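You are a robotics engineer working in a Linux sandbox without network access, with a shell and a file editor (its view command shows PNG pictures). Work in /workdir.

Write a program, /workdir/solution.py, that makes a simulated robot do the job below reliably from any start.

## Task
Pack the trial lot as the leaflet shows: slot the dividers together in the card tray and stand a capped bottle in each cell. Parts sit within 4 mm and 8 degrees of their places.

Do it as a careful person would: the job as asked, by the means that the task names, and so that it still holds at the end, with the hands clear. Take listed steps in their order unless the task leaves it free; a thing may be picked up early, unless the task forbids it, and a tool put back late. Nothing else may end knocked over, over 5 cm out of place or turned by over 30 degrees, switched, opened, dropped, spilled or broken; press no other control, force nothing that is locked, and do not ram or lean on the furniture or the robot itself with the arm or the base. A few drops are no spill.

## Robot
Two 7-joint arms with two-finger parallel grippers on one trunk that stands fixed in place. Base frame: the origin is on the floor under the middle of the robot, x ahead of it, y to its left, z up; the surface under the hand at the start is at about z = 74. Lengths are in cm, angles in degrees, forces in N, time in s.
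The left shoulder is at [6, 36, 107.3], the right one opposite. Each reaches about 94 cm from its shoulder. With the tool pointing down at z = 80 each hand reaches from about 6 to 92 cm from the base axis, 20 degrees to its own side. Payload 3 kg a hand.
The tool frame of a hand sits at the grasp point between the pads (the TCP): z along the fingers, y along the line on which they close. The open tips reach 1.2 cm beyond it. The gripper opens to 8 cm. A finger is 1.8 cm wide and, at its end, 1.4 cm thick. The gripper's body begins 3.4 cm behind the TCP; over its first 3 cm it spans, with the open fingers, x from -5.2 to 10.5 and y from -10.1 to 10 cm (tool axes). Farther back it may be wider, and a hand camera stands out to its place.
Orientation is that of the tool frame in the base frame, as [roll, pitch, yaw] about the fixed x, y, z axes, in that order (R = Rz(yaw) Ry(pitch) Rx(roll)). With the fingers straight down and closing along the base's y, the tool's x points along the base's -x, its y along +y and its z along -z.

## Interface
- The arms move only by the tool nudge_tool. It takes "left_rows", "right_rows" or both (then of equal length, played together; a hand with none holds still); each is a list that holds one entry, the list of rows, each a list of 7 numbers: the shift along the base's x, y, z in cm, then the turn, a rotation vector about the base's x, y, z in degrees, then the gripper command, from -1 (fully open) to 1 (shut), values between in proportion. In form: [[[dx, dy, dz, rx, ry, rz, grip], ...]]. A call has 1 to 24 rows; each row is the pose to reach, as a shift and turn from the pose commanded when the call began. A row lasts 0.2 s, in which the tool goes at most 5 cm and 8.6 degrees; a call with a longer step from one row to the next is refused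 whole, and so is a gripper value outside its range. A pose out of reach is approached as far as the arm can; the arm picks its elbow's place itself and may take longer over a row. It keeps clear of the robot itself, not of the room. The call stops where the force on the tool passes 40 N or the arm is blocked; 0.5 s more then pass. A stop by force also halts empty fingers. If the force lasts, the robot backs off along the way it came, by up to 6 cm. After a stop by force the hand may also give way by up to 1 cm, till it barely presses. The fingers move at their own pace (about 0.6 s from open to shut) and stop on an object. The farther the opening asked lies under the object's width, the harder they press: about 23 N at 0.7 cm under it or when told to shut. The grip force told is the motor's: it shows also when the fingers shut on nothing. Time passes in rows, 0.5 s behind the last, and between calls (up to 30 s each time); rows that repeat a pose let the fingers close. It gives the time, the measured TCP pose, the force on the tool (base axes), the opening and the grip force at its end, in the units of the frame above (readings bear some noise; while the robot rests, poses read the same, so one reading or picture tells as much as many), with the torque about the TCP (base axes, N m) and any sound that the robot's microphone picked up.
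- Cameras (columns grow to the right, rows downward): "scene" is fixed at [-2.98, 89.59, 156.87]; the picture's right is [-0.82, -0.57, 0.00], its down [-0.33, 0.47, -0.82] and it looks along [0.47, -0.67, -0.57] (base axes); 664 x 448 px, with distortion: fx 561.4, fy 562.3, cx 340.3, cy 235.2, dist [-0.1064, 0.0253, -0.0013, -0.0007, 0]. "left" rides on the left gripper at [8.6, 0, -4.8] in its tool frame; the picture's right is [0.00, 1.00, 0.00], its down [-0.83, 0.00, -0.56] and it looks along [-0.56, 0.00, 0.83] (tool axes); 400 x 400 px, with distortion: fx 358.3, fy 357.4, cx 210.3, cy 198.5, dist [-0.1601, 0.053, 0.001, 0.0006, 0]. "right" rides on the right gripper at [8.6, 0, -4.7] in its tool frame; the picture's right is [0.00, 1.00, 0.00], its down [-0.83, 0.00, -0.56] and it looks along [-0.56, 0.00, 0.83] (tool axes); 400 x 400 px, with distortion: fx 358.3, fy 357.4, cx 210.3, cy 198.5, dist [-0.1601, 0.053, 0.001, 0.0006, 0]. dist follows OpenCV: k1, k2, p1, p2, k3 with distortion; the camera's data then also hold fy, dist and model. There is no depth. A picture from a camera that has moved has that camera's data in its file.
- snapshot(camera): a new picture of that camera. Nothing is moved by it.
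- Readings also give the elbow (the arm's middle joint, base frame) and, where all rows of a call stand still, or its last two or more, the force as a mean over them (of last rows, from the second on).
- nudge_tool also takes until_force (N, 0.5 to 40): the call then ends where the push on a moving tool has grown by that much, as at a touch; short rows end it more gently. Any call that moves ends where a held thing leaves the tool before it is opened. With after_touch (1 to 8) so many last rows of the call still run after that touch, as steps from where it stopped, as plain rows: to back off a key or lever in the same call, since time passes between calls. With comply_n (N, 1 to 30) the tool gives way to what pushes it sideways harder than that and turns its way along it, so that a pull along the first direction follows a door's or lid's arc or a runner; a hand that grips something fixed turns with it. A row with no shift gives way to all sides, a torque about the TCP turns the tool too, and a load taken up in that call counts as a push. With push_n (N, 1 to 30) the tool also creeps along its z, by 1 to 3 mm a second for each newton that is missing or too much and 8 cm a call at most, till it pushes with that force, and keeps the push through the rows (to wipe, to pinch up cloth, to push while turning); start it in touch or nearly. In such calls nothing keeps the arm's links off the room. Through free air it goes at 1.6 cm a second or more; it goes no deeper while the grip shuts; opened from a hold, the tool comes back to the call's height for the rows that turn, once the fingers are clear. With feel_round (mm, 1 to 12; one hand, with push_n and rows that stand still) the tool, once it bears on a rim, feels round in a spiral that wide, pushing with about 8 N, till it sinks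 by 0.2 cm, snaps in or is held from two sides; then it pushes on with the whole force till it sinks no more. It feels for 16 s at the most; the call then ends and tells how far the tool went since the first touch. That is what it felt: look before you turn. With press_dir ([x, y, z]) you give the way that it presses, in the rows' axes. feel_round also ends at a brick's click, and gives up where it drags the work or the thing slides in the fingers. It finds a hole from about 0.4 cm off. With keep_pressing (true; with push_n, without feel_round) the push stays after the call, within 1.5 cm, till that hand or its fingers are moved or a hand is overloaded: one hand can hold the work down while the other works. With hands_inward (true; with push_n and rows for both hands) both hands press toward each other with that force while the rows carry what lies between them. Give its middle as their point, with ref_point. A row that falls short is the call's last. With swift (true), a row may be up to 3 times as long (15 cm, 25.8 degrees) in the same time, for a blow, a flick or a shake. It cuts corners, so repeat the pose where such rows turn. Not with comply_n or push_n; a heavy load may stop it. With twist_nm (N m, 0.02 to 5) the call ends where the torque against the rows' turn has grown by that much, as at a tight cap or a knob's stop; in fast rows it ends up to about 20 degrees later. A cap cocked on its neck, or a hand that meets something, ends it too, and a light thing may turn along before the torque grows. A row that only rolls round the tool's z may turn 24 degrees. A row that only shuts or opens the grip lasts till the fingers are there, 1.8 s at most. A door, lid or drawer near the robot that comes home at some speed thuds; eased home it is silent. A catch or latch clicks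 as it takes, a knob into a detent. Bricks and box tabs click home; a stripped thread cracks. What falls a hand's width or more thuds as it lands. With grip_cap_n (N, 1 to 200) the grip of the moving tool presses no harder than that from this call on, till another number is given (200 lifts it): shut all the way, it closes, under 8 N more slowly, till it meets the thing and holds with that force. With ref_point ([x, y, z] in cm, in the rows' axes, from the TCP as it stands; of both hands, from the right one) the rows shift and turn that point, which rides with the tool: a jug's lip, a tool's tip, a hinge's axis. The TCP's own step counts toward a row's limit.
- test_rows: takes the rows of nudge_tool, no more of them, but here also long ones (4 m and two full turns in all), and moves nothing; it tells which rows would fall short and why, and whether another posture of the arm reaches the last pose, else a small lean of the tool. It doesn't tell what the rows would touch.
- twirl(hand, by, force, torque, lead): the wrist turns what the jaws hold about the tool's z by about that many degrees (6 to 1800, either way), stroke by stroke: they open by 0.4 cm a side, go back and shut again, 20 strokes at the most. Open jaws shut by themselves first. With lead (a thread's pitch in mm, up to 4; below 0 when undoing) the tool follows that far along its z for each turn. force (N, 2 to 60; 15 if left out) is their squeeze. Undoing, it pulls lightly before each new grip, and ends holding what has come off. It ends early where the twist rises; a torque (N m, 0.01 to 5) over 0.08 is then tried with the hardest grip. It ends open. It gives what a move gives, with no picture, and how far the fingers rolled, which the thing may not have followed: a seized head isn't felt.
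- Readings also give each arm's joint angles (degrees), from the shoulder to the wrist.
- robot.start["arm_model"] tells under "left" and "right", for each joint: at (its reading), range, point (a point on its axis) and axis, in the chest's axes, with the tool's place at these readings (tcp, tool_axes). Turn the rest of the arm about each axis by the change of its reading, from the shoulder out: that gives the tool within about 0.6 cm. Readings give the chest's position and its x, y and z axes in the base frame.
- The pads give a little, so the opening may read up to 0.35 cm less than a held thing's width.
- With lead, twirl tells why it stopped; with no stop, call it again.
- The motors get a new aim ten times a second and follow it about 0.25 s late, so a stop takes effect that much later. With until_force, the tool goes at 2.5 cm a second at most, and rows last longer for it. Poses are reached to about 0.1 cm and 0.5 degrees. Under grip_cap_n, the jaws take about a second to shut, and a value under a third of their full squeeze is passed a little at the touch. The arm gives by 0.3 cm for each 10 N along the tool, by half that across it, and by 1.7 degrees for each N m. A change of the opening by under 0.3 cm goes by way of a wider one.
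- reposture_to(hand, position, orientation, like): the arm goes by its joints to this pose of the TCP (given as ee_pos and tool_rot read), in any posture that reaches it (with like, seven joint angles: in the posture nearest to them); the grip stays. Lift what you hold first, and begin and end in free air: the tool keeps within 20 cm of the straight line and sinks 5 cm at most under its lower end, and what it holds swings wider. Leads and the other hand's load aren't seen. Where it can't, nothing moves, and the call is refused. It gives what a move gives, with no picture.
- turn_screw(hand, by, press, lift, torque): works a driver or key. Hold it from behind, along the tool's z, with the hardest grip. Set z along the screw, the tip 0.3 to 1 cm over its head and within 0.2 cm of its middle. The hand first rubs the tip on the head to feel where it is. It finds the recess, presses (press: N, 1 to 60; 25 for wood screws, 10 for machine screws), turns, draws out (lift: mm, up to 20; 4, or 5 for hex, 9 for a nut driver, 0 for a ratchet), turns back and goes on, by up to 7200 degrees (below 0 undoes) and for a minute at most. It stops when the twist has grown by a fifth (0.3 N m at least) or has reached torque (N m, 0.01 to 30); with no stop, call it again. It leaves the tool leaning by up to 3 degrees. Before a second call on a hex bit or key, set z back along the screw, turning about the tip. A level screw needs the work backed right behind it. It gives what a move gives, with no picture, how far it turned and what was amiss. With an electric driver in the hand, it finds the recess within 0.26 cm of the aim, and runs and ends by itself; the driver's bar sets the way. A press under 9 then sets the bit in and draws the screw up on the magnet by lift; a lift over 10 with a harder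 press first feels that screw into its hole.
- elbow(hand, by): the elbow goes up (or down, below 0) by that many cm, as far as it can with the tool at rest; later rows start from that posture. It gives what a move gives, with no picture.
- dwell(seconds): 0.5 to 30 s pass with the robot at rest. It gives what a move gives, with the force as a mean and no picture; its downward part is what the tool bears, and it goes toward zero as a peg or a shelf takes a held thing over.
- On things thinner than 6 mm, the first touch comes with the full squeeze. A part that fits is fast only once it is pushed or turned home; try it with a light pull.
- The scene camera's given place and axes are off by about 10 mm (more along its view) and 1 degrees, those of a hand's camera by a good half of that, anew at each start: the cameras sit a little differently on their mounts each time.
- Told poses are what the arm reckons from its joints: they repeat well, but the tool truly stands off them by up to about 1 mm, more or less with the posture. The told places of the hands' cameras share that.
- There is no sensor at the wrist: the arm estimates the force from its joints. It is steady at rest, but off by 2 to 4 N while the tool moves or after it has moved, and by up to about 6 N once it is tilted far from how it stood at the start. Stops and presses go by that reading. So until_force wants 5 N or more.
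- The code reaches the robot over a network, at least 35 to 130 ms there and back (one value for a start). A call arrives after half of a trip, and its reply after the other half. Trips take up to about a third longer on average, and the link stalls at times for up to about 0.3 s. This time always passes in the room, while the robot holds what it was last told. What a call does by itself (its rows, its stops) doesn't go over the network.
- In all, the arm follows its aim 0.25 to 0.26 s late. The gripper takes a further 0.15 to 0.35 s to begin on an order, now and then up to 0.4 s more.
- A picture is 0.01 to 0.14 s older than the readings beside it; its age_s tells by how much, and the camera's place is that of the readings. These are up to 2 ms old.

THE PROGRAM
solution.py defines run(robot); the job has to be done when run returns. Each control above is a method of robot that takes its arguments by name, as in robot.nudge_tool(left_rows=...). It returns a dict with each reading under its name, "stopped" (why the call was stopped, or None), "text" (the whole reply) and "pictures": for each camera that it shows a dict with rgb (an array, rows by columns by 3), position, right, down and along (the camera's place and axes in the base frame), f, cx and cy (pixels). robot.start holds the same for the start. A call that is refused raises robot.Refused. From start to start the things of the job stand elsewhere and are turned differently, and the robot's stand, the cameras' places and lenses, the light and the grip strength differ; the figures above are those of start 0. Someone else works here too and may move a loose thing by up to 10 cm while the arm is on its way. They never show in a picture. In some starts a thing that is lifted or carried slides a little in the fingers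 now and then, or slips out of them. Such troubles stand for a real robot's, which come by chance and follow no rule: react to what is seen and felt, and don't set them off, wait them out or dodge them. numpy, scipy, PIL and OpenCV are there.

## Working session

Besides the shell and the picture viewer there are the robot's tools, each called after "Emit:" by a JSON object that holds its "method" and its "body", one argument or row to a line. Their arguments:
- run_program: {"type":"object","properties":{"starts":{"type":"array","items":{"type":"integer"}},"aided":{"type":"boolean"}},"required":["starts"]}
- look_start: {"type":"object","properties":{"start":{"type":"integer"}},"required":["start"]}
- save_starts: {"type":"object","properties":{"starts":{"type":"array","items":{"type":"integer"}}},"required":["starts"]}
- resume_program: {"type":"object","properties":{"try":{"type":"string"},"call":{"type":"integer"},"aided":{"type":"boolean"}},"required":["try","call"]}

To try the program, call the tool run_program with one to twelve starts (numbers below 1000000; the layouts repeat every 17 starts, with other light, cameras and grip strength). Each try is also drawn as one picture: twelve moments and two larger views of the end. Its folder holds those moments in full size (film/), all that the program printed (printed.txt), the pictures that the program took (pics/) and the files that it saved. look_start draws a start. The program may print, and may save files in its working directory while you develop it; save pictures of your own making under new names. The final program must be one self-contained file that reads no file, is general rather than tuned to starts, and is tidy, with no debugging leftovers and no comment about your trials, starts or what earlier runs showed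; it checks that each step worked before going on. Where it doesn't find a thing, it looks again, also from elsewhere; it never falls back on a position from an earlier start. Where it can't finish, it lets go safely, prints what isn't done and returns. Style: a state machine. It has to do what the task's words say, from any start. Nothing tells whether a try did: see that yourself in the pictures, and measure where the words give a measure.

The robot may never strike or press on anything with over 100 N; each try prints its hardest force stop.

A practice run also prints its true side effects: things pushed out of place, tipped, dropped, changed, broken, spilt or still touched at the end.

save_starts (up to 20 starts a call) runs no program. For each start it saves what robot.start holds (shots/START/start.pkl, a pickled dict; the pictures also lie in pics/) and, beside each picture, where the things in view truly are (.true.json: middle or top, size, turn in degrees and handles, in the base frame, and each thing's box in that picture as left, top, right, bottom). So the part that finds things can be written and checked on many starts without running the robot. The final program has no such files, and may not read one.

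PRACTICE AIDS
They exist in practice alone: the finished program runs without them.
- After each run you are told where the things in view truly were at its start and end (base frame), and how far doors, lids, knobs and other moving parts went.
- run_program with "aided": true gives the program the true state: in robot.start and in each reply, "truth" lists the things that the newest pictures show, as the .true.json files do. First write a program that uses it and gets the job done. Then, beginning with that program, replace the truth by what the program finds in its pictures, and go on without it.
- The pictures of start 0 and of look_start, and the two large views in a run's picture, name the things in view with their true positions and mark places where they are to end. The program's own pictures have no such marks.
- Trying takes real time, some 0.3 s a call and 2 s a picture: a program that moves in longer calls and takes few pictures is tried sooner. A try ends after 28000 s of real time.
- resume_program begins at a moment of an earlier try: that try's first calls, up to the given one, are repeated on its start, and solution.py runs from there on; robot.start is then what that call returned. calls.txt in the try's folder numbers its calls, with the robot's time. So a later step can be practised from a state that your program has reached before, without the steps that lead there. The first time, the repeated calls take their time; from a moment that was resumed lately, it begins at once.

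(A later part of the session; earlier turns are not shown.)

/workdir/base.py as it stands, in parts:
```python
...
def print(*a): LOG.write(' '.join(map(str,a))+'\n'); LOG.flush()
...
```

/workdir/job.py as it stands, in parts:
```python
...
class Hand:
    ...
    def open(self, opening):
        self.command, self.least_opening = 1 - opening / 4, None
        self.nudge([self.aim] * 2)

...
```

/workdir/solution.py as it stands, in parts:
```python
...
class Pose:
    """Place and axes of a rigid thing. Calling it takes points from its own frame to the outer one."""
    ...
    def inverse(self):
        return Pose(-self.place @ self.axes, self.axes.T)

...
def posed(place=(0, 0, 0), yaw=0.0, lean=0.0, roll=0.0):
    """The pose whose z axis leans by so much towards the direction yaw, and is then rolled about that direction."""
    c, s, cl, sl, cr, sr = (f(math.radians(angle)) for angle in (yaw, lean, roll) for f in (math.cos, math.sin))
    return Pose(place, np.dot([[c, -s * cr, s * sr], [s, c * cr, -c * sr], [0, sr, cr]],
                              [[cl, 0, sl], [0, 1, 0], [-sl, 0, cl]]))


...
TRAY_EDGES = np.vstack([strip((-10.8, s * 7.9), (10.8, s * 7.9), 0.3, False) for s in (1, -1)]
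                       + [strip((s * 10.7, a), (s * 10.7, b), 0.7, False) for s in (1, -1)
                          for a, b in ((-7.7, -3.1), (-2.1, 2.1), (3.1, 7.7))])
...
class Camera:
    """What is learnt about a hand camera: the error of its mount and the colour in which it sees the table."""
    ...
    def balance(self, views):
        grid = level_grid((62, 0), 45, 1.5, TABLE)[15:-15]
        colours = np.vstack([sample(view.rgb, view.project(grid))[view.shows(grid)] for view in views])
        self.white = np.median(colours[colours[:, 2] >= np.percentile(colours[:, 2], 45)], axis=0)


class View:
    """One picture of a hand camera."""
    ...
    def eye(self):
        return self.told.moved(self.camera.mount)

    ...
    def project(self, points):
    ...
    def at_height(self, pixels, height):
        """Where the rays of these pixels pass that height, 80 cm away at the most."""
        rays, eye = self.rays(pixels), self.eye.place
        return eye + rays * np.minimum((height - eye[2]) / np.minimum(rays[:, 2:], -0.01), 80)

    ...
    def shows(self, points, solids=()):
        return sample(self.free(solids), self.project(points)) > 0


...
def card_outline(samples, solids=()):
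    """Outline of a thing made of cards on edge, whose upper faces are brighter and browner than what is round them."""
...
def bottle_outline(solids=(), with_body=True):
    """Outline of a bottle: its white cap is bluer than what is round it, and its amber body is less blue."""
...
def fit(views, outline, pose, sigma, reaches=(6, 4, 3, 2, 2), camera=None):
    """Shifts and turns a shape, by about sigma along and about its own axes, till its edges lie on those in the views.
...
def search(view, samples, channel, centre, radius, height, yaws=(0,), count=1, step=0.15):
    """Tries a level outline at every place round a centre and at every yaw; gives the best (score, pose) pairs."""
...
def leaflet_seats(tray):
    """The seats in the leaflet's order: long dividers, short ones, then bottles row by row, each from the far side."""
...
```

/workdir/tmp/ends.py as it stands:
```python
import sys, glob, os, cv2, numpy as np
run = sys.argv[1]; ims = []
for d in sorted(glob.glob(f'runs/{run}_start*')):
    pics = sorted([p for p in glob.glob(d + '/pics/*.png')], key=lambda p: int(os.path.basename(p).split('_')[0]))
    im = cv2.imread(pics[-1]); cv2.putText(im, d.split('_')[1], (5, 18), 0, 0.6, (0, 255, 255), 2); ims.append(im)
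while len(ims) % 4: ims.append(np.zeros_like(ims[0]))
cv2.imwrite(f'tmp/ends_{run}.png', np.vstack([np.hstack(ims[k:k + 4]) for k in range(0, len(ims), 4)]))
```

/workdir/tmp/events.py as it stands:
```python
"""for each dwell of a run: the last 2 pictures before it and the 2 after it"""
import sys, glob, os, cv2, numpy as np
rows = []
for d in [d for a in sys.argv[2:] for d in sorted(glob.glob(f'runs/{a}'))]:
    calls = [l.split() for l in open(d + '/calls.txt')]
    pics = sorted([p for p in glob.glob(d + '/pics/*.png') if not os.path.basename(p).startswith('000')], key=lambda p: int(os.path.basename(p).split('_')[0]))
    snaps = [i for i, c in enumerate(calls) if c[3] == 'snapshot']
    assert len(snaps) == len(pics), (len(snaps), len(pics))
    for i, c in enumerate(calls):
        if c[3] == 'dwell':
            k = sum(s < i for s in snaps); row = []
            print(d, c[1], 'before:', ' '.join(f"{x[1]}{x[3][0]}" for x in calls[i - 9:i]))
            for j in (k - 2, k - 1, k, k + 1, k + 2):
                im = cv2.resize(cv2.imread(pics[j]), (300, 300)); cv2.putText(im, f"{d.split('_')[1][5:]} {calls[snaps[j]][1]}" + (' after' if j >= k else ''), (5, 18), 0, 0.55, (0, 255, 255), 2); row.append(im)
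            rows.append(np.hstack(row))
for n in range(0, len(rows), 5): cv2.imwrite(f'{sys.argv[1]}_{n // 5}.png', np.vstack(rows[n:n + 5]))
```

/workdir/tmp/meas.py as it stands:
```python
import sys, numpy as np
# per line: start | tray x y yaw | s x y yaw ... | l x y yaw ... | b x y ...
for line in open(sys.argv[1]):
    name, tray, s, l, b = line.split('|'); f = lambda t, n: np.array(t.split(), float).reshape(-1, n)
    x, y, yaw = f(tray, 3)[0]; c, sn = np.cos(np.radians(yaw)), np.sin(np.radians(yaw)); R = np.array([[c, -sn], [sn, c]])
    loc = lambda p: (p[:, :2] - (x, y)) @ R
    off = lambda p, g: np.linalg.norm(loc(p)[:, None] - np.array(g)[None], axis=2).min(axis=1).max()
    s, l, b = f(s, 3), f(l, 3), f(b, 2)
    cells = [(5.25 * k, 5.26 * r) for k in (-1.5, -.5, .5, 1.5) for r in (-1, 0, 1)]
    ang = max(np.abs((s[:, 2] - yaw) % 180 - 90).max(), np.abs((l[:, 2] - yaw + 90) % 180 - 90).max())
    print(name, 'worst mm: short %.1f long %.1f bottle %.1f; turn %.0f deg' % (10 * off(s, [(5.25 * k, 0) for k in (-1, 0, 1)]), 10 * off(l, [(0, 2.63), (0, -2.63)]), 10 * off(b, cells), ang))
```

```bash
cd /workdir && python3 tmp/ends.py 020 && cat > tmp/e020.txt <<'EOF'
112|63.3 6.4 94|63.7 1.2 4 63.3 6.4 4 63.0 11.6 4|60.7 6.2 -86 65.9 6.6 -86|57.7 13.8 63.9 -1.4 63.2 9.1 58.7 -1.8 58.3 3.5 62.9 14.1 63.6 3.9 68.1 14.6 68.8 4.3 58.0 8.7
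113|60.0 17.3 14|54.9 16.1 103 60.0 17.4 -76 65.1 18.7 -77|59.4 19.9 -166 60.6 14.8 -166|61.5 23.0 62.7 18.1 51.3 20.7 67.7 19.2 53.6 10.5 52.4 15.5 58.8 11.8 63.8 13.1 56.3 21.9 69.0 14.1
114|60.5 7.1 -176|55.4 6.7 -86 60.6 7.1 -86 65.9 7.4 -86|60.4 9.7 3 60.7 4.5 4|58.4 1.8 58.0 7.0 52.8 6.7 63.0 12.6 68.8 2.4 57.8 12.2 53.0 1.5 63.6 2.1 52.5 11.8 68.5 7.6
115|44.9 -3.5 -7|39.7 -2.9 -97 44.9 -3.5 -97 50.2 -4.2 -97|45.3 -0.9 -7 44.7 -6.1 -7|43.1 2.0 37.2 -2.5 42.5 -3.1 47.7 -3.7 41.8 -8.4 37.8 2.5 52.7 -4.6 47.0 -8.9 52.2 -9.7 53.4 0.6
116|59.0 -2.7 -97|58.4 -7.8 -6 59.0 -2.6 -6 59.6 2.6 -7|56.4 -2.3 -97 61.6 -2.9 -97|54.8 5.7 59.3 -0.1 63.9 -5.7 58.1 -10.3 60.0 5.0 58.8 -5.1 65.0 4.6 63.3 -10.9 64.6 -0.5
117|64.4 -10.0 -90|64.5 -15.2 -180 64.4 -10.0 0 64.5 -4.8 0|61.8 -10.0 -90 67.1 -10.0 -90|59.2 -2.1 64.6 -7.4 59.3 -17.8 64.5 -2.3 59.2 -12.6 69.7 -17.7 64.5 -12.6 64.6 -17.7 69.8 -12.5 59.2 -7.4
118|59.9 10.8 -12|54.8 11.9 -102 60.0 10.9 -102 65.0 9.7 -102|59.4 8.3 -12 60.5 13.4 -12|51.2 7.5 58.7 16.5 61.5 5.2 68.8 14.2 52.2 12.6 62.6 10.3 66.6 4.0 53.6 17.7 63.6 15.5 57.4 11.4
120|63.2 11.4 -89|63.3 6.2 1 63.2 11.4 1 63.1 16.6 0|60.6 11.4 -89 65.9 11.4 -89|57.9 19.2 58.1 8.7 58.1 3.6 68.4 19.2 68.5 14.2 63.4 3.6 63.4 8.8 58.0 14.1 63.3 14.1 63.1 19.2
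121|78.0 5.1 -88|78.2 -0.1 -178 78.0 5.1 1 77.9 10.3 2|75.4 5.1 -88 80.7 5.2 -88|72.7 12.9 83.4 2.7 72.9 2.5 83.1 13.0 78.3 2.6 83.6 -2.5 78.0 7.8 73.1 -2.8 72.8 7.7 77.9 13.0
122|75.0 4.1 -179|69.9 3.9 -89 75.2 4.1 -89 80.4 4.2 -88|75.0 6.7 1 75.2 1.5 1|77.7 9.3 67.3 9.2 82.8 9.4 67.4 -1.3 83.1 -0.9 83.0 4.2 72.6 9.4 77.8 4.2 72.7 4.1 78.0 -1.0
123|51.6 0.5 -120|48.9 -4.1 -30 51.6 0.5 -29 54.2 5.0 -30|49.2 1.8 -120 53.8 -0.8 -120|43.1 -3.7 47.7 -6.3 48.3 5.2 50.9 9.9 60.0 4.6 45.7 0.8 52.9 2.7 57.5 0.1 54.9 -4.3 50.3 -1.7
EOF
python3 tmp/meas.py tmp/e020.txt; python3 tmp/events.py tmp/ev20 '020_start*'
```

```text
112 worst mm: short 0.8 long 0.3 bottle 2.2; turn 0 deg
113 worst mm: short 1.3 long 0.6 bottle 2.9; turn 1 deg
114 worst mm: short 1.8 long 0.9 bottle 2.9; turn 1 deg
115 worst mm: short 1.1 long 1.2 bottle 2.3; turn 0 deg
116 worst mm: short 1.2 long 1.2 bottle 2.6; turn 1 deg
117 worst mm: short 1.1 long 0.7 bottle 2.7; turn 0 deg
118 worst mm: short 1.4 long 0.9 bottle 3.3; turn 0 deg
120 worst mm: short 0.5 long 0.8 bottle 2.0; turn 1 deg
121 worst mm: short 1.0 long 1.0 bottle 2.6; turn 1 deg
122 worst mm: short 2.0 long 1.6 bottle 3.3; turn 1 deg
123 worst mm: short 0.9 long 1.2 bottle 2.1; turn 1 deg
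runs/020_start112 336.4 before: 322.1n 322.1s 324.0n 324.1s 326.8n 328.4n 331.1n 332.3n 333.8n
runs/020_start112 388.7 before: 374.2n 374.2s 376.9n 378.5n 381.0n 381.1s 383.5n 384.6n 386.2n
runs/020_start113 472.9 before: 458.7t 460.1n 463.9n 464.0s 465.9n 466.0s 467.7n 468.9n 470.3n
runs/020_start114 309.4 before: 295.3s 297.0n 297.0s 299.7n 301.3n 303.9n 304.7n 305.4n 306.8n
runs/020_start114 510.2 before: 496.4t 497.7n 501.7n 501.8s 503.4n 503.5s 505.1n 506.3n 507.7n
runs/020_start119 344.2 before: 330.8t 332.2n 335.1n 335.1s 337.1n 337.2s 339.0n 340.2n 341.6n
runs/020_start119 526.5 before: 512.6n 512.7s 514.4n 514.5s 517.2n 518.8n 520.9n 522.3n 523.9n
runs/020_start123 373.4 before: 359.1t 360.3n 364.3n 364.5s 366.4n 366.5s 368.2n 369.4n 370.8n
```

View /workdir/tmp/ends_020.png

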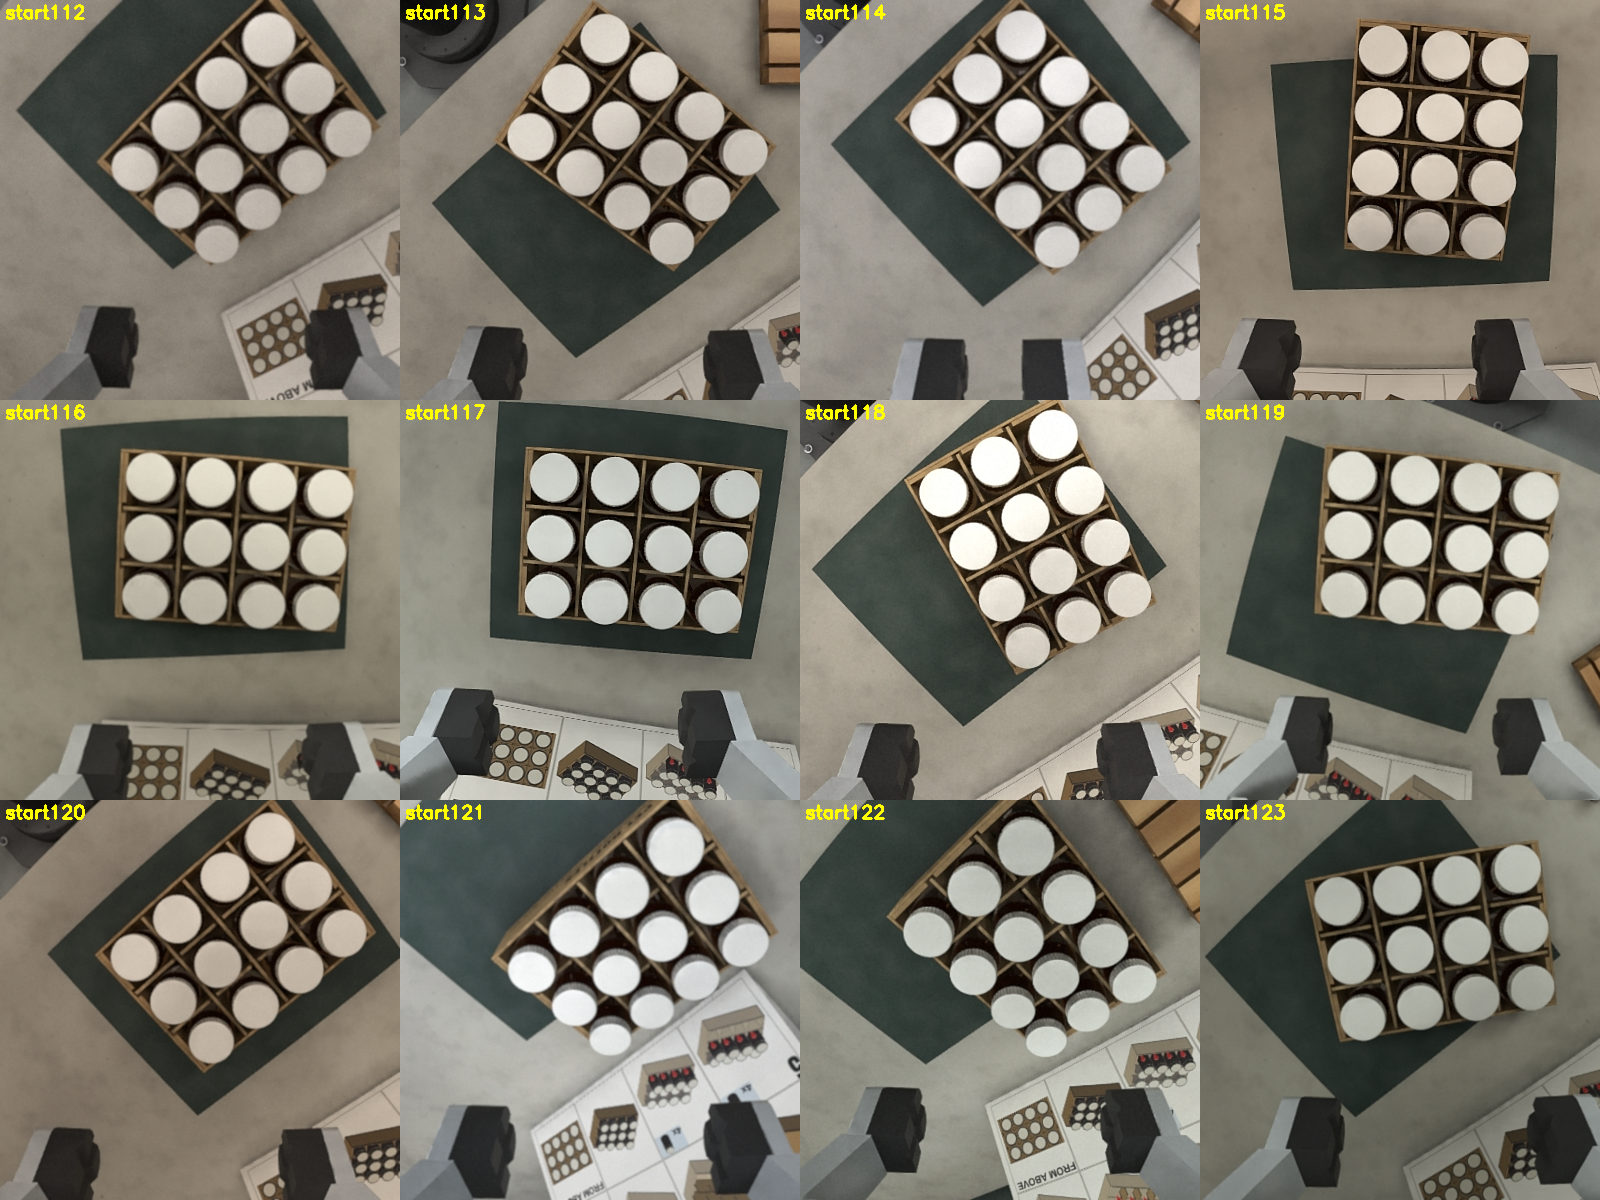

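View /workdir/runs/020_start119/film.png

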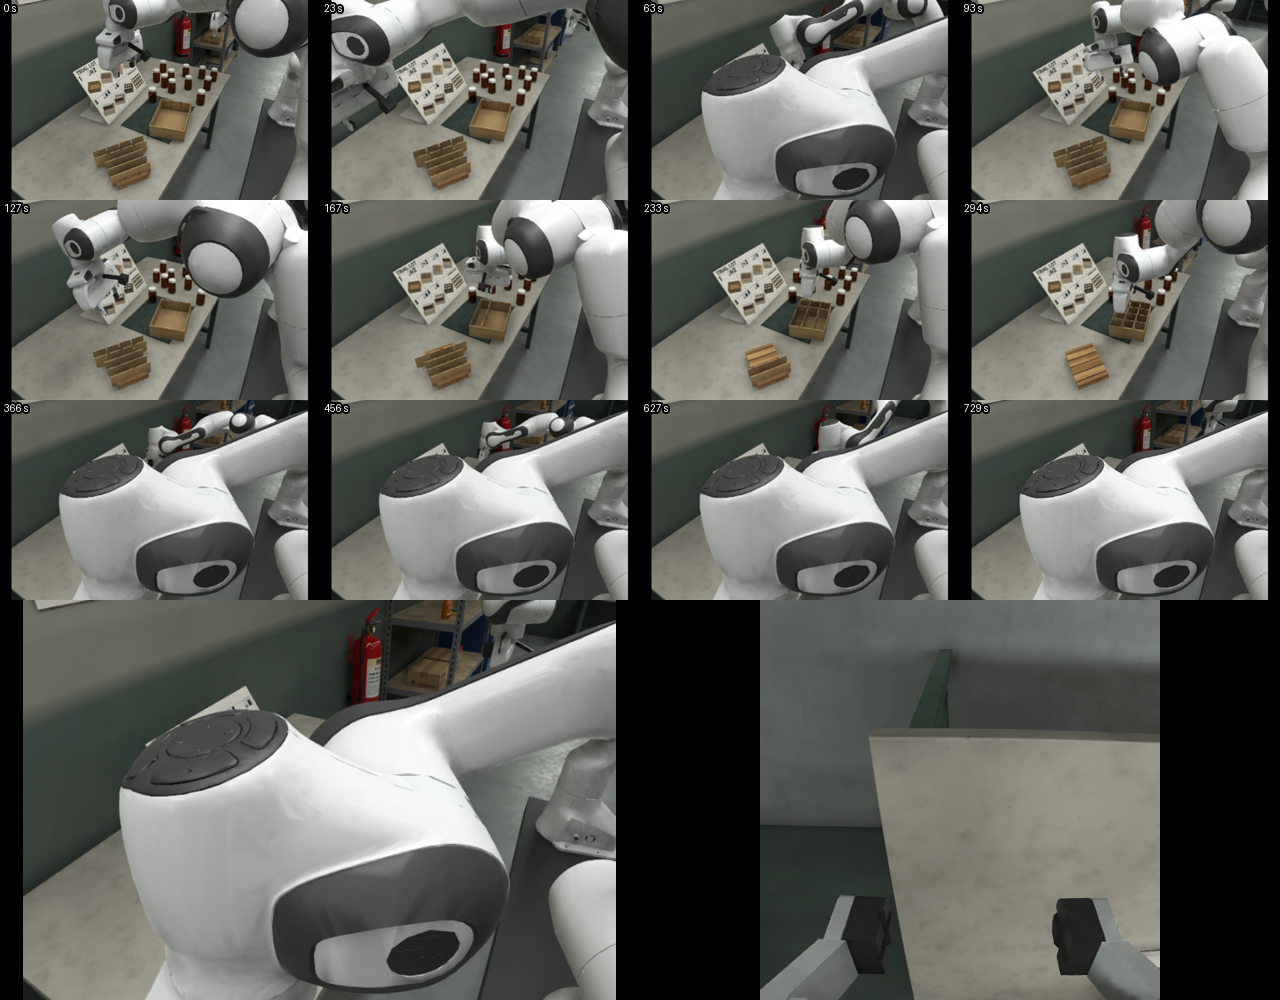

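```bash
cd /workdir && cat > tmp/bias.py <<'EOF'
import sys, numpy as np
B, T, S = [], [], []
for fn in sys.argv[1:]:
  for line in open(fn):
    name, tray, s, l, b = line.split('|'); f = lambda t, n: np.array(t.split(), float).reshape(-1, n)
    x, y, yaw = f(tray, 3)[0]; s, l, b = f(s, 3), f(l, 3), f(b, 2)
    yaw = yaw + np.mean(np.r_[0, (s[:, 2] - yaw) % 180 - 90, (l[:, 2] - yaw + 90) % 180 - 90])
    c, sn = np.cos(np.radians(yaw)), np.sin(np.radians(yaw)); R = np.array([[c, -sn], [sn, c]])
    cells = np.array([(5.25 * k, 5.26 * r) for k in (-1.5, -.5, .5, 1.5) for r in (-1, 0, 1)])
    loc = (b - (x, y)) @ R; k = np.linalg.norm(loc[:, None] - cells[None], axis=2).argmin(axis=1); d = loc - cells[k]
    B += list(d @ R.T); T += list(np.c_[d, cells[k]])
    sl = (s[:, :2] - (x, y)) @ R; sl[:, 0] -= 5.25 * np.round(sl[:, 0] / 5.25); S += list(sl @ R.T)
    print(name, round(yaw), 'mean base', (10 * (d @ R.T).mean(0)).round(1), 'max', (10 * np.linalg.norm(d, axis=1).max()).round(1))
B, T, S = map(np.array, (B, T, S))
print('bottles base mean', 10 * B.mean(0), 'sd', 10 * B.std(0), 'pct', np.percentile(10 * np.linalg.norm(B, axis=1), [50, 90, 99, 100]))
print('shorts', 10 * S.mean(0), 10 * S.std(0))
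for c in np.unique(np.abs(T[:, 2:]), axis=0):
    m = (np.abs(T[:, 2:]) == c).all(1); print(c, m.sum(), 'outward', (10 * (T[m, :2] * np.where(T[m, 2:] < 0, -1, 1)).mean(0)).round(1))
EOF
python3 tmp/bias.py tmp/e019.txt tmp/e020.txt
```

```text
100 -89 mean base [1.  0.1] max 2.9
101 -13 mean base [ 1.5 -0. ] max 2.5
102 -76 mean base [0.4 1. ] max 2.2
103 -90 mean base [0.6 0.1] max 2.0
104 -88 mean base [0.9 1.1] max 2.6
105 -179 mean base [1.3 0.6] max 2.7
106 -120 mean base [1.2 1. ] max 3.0
107 -95 mean base [1.4 0.5] max 2.6
108 172 mean base [1.2 0.5] max 2.2
109 92 mean base [0.4 0.8] max 2.4
110 -112 mean base [1.  0.3] max 2.1
111 90 mean base [1.  0.5] max 2.4
112 94 mean base [1.1 0.3] max 2.2
113 14 mean base [1.  1.3] max 2.9
114 -176 mean base [1.5 0.7] max 2.7
115 -7 mean base [ 1.2 -0.2] max 2.3
116 -97 mean base [0.2 1.1] max 2.3
117 -90 mean base [1.1 0.4] max 2.7
118 -12 mean base [1.2 0.7] max 3.3
120 -89 mean base [0.9 0.4] max 1.8
121 -88 mean base [1.2 0.8] max 2.5
122 -179 mean base [2.  0.1] max 3.4
123 -120 mean base [-0.1 -0.3] max 2.0
bottles base mean [1.00449392 0.49436758] sd [0.76181094 0.98007912] pct [1.55304762 2.37155523 3.19958611 3.44768078]
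shorts [0.44927536 0.15942029] [0.58879672 0.58048307]
[2.625 0.   ] 41 outward [0.  0.5]
[2.625 5.26 ] 73 outward [-0.2 -0.3]
[7.875 0.   ] 39 outward [-0.8  0.3]
[7.875 5.26 ] 76 outward [-0.5 -0.4]
```

View /workdir/tmp/ev20_0.png

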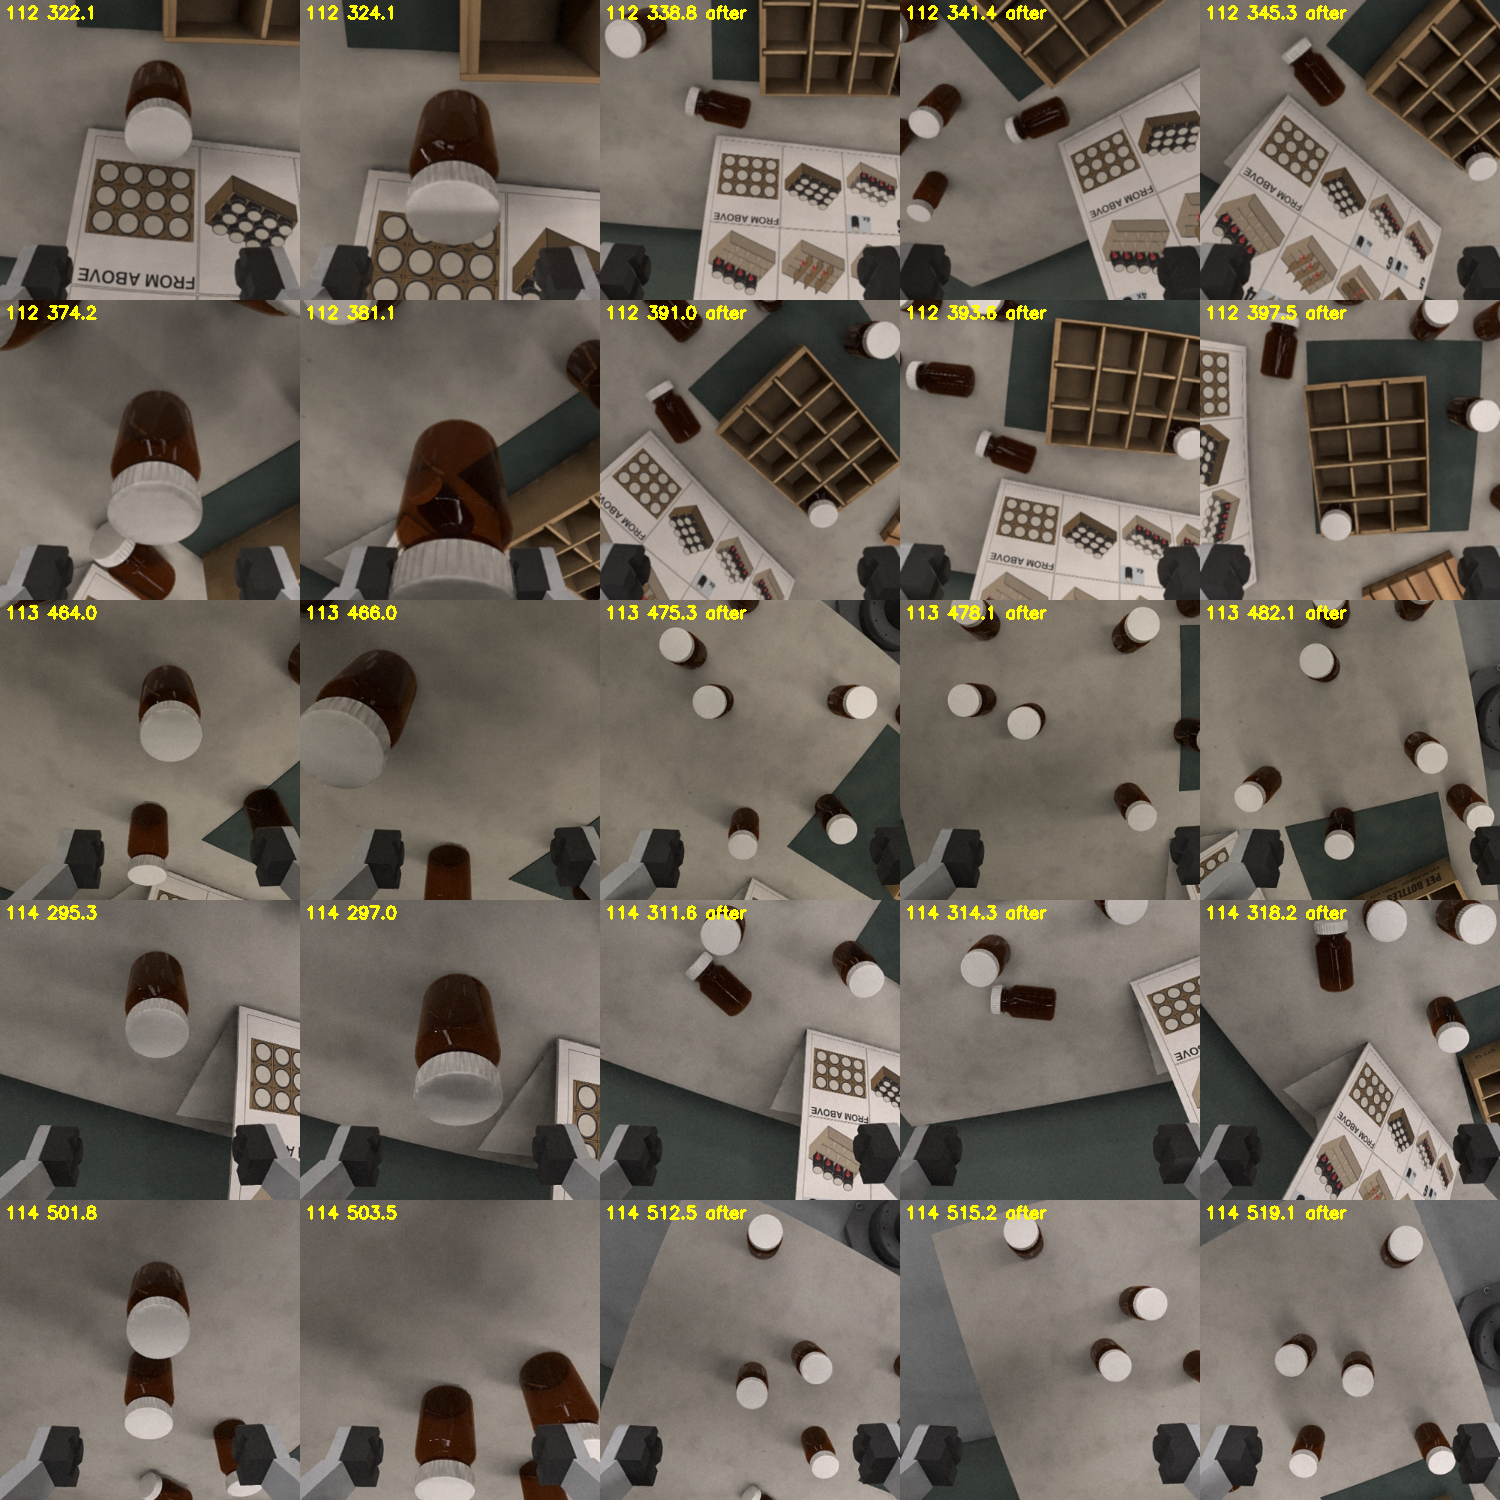

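View /workdir/tmp/ev20_1.png

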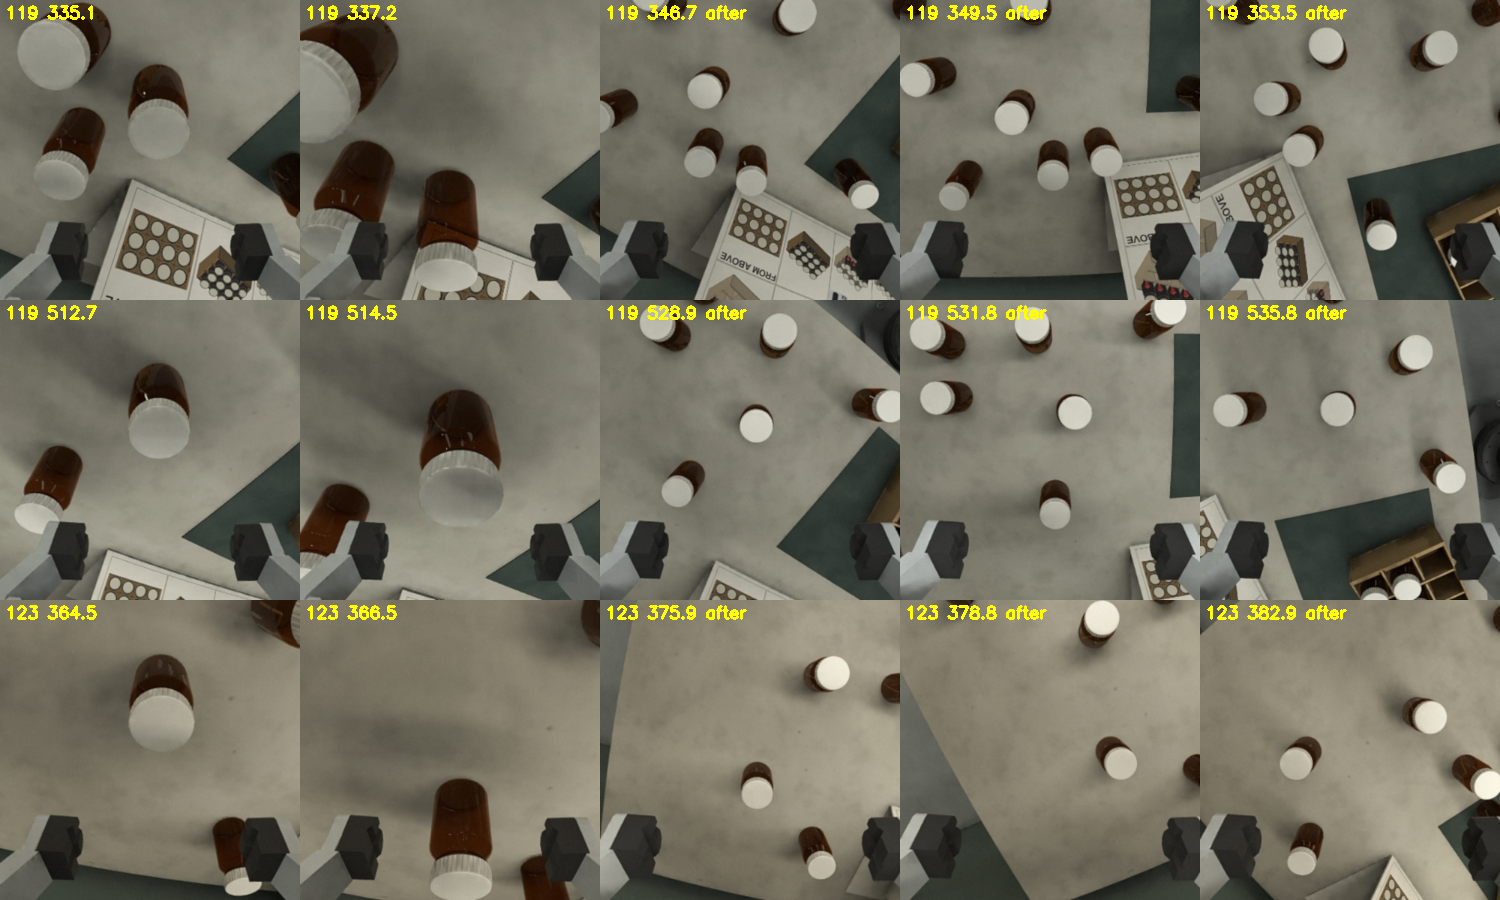

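```bash
cd /workdir && cat > tmp/capmeas.py <<'EOF'
import sys, glob, os, json; sys.path.insert(0, '/workdir')
import solution as m, numpy as np, cv2
trays = {l.split('|')[0]: np.array(l.split('|')[1].split(), float) for f in ('tmp/e019.txt', 'tmp/e020.txt') for l in open(f)}
trays['119'] = np.array([56.0, -2.0, -76])
def load(p, cam):
    d = json.load(open(p[:-4] + '.json')); d['rgb'] = cv2.imread(p)[..., ::-1]
    return m.View(d, cam, m.Pose((0, 0, 900)), 8.0)
for d in sorted(glob.glob('runs/019_start*') + glob.glob('runs/020_start*')):
    s = d.split('start')[1]; x, y, yaw = trays[s]; tray = m.posed((x, y, m.RIM), yaw); seats = m.leaflet_seats(tray)
    pics = sorted(glob.glob(d + '/pics/*.png'), key=lambda p: int(os.path.basename(p).split('_')[0]))
    name = pics[-1].split('_')[-1]; mine = [p for p in pics if p.endswith(name) and not os.path.basename(p).startswith('000')]
    cam = m.Camera(); cam.balance([load(p, cam) for p in mine[:6]])
    # mount from this camera's early views of the empty tray
    early = [load(p, cam) for p in mine[6:13]]; outline = m.card_outline(m.TRAY_EDGES); sg = (1, 1, 0, 0, 0, 2)
    v = max(early[:2], key=lambda v: v.shows(tray(m.TRAY_EDGES[:, 0])).mean() + 0.1 * (v is early[0]))
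    pose = max((m.search(v, m.TRAY_EDGES[::2], m.CARD, tray.place, 8, m.RIM + r, yaw + np.arange(-6, 7, 2))[0] for r in np.arange(-3.6, 3.7, 1.2)), key=lambda g: g[0])[1]
    t0 = m.posed(v.at_height(v.project([pose.place]), m.RIM)[0], pose.yaw); cam.mount[:3] = (t0.place - pose.place) @ v.eye.axes
    t0 = m.fit([v], outline, t0, sg, (8, 6, 4, 3), cam).pose
    for k in range(2, len(early) + 1): t0 = m.fit(early[:k], outline, t0, sg, (14, 10, 7, 5, 3), cam).pose
    cal = m.fit(early, outline, t0, sg, (4, 3, 2, 2), cam)
    views = [load(p, cam) for p in mine[-2:]]
    solids = [(tray * q.pose)(m.TOP * (1.1, 1.1, 1)) for q in seats[5:]]
    tf = m.fit(views, m.card_outline(m.TRAY_EDGES, solids), tray, (0.3, 0.3, 0, 0, 0, 0.7), (8, 5, 3, 2, 2))
    fits = [m.fit(views, m.bottle_outline(with_body=False), tf.pose * q.pose, (0.3, 0.3, 0.01, 0, 0, 0)) for q in seats[5:]]
    off = np.array([(tf.pose * q.pose).inverse()(f.pose.place)[:2] for q, f in zip(seats[5:], fits)]) * 10
    print(s, 'cal %.2f tray %.2f caps>=%.2f' % (cal.share, tf.share, min(f.share for f in fits)), 'worst %.1f mm' % np.linalg.norm(off, axis=1).max(), flush=True)
EOF
python3 tmp/capmeas.py; cmp solution.py runs/020_start123/solution.py && cmp solution.py runs/019_start100/solution.py && echo same file; grep -nE "open\(|pickle|truth|note\(|import " solution.py | cut -c1-110; grep -niE "\b(trial|run [0-9]|start [0-9]|layout|earlier run|debug|todo)" solution.py | cut -c1-150
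```

```text
100 cal 0.91 tray 0.98 caps>=0.92 worst 1.7 mm
101 cal 0.96 tray 0.94 caps>=0.85 worst 1.9 mm
102 cal 0.97 tray 0.98 caps>=0.82 worst 1.5 mm
103 cal 0.96 tray 0.98 caps>=0.94 worst 1.9 mm
104 cal 0.84 tray 0.67 caps>=0.99 worst 1.6 mm
105 cal 0.90 tray 0.83 caps>=0.97 worst 2.6 mm
106 cal 0.93 tray 0.95 caps>=0.91 worst 2.8 mm
107 cal 0.89 tray 0.96 caps>=0.95 worst 2.1 mm
108 cal 0.96 tray 0.96 caps>=0.82 worst 2.5 mm
109 cal 0.88 tray 0.94 caps>=0.95 worst 2.7 mm
110 cal 0.97 tray 0.94 caps>=0.92 worst 2.2 mm
111 cal 0.94 tray 0.98 caps>=0.85 worst 2.2 mm
112 cal 0.94 tray 0.91 caps>=0.89 worst 2.0 mm
113 cal 0.98 tray 0.94 caps>=0.88 worst 2.9 mm
114 cal 0.96 tray 0.93 caps>=0.89 worst 2.9 mm
115 cal 0.96 tray 0.98 caps>=0.88 worst 2.2 mm
116 cal 0.91 tray 0.97 caps>=0.95 worst 2.4 mm
117 cal 0.93 tray 0.98 caps>=0.93 worst 2.9 mm
118 cal 0.97 tray 0.91 caps>=0.93 worst 3.3 mm
119 cal 0.97 tray 0.95 caps>=0.90 worst 1.9 mm
120 cal 0.95 tray 0.97 caps>=0.85 worst 2.3 mm
121 cal 0.91 tray 0.80 caps>=0.98 worst 2.2 mm
122 cal 0.96 tray 0.87 caps>=0.93 worst 2.6 mm
123 cal 0.96 tray 0.95 caps>=0.92 worst 1.7 mm
same file
7:import contextlib
8:import functools
9:import itertools
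10:import math
12:import cv2
13:import numpy as np
14:from scipy.optimize import linear_sum_assignment
15:from scipy.spatial import ConvexHull, KDTree
16:from scipy.spatial.transform import Rotation
637:    def open(self, opening):
1357:        hand.open(2.2)
1360:            hand.open(0.0)
1362:            hand.open(2.2)
1405:        hand.open(transfer.grip.opening)
1443:            hand.open(grip.opening)
1515:        hand.open(grip.width + 1.2 if transfer.seat else grip.opening)
1553:        hand.open(0.0)
1587:        hand.open(8.0)
1670:            hand.open(self.transfer.grip.opening)
1:"""Packs the trial lot: two long and three short dividers go into the card tray, then a capped bottle into each cell.
```

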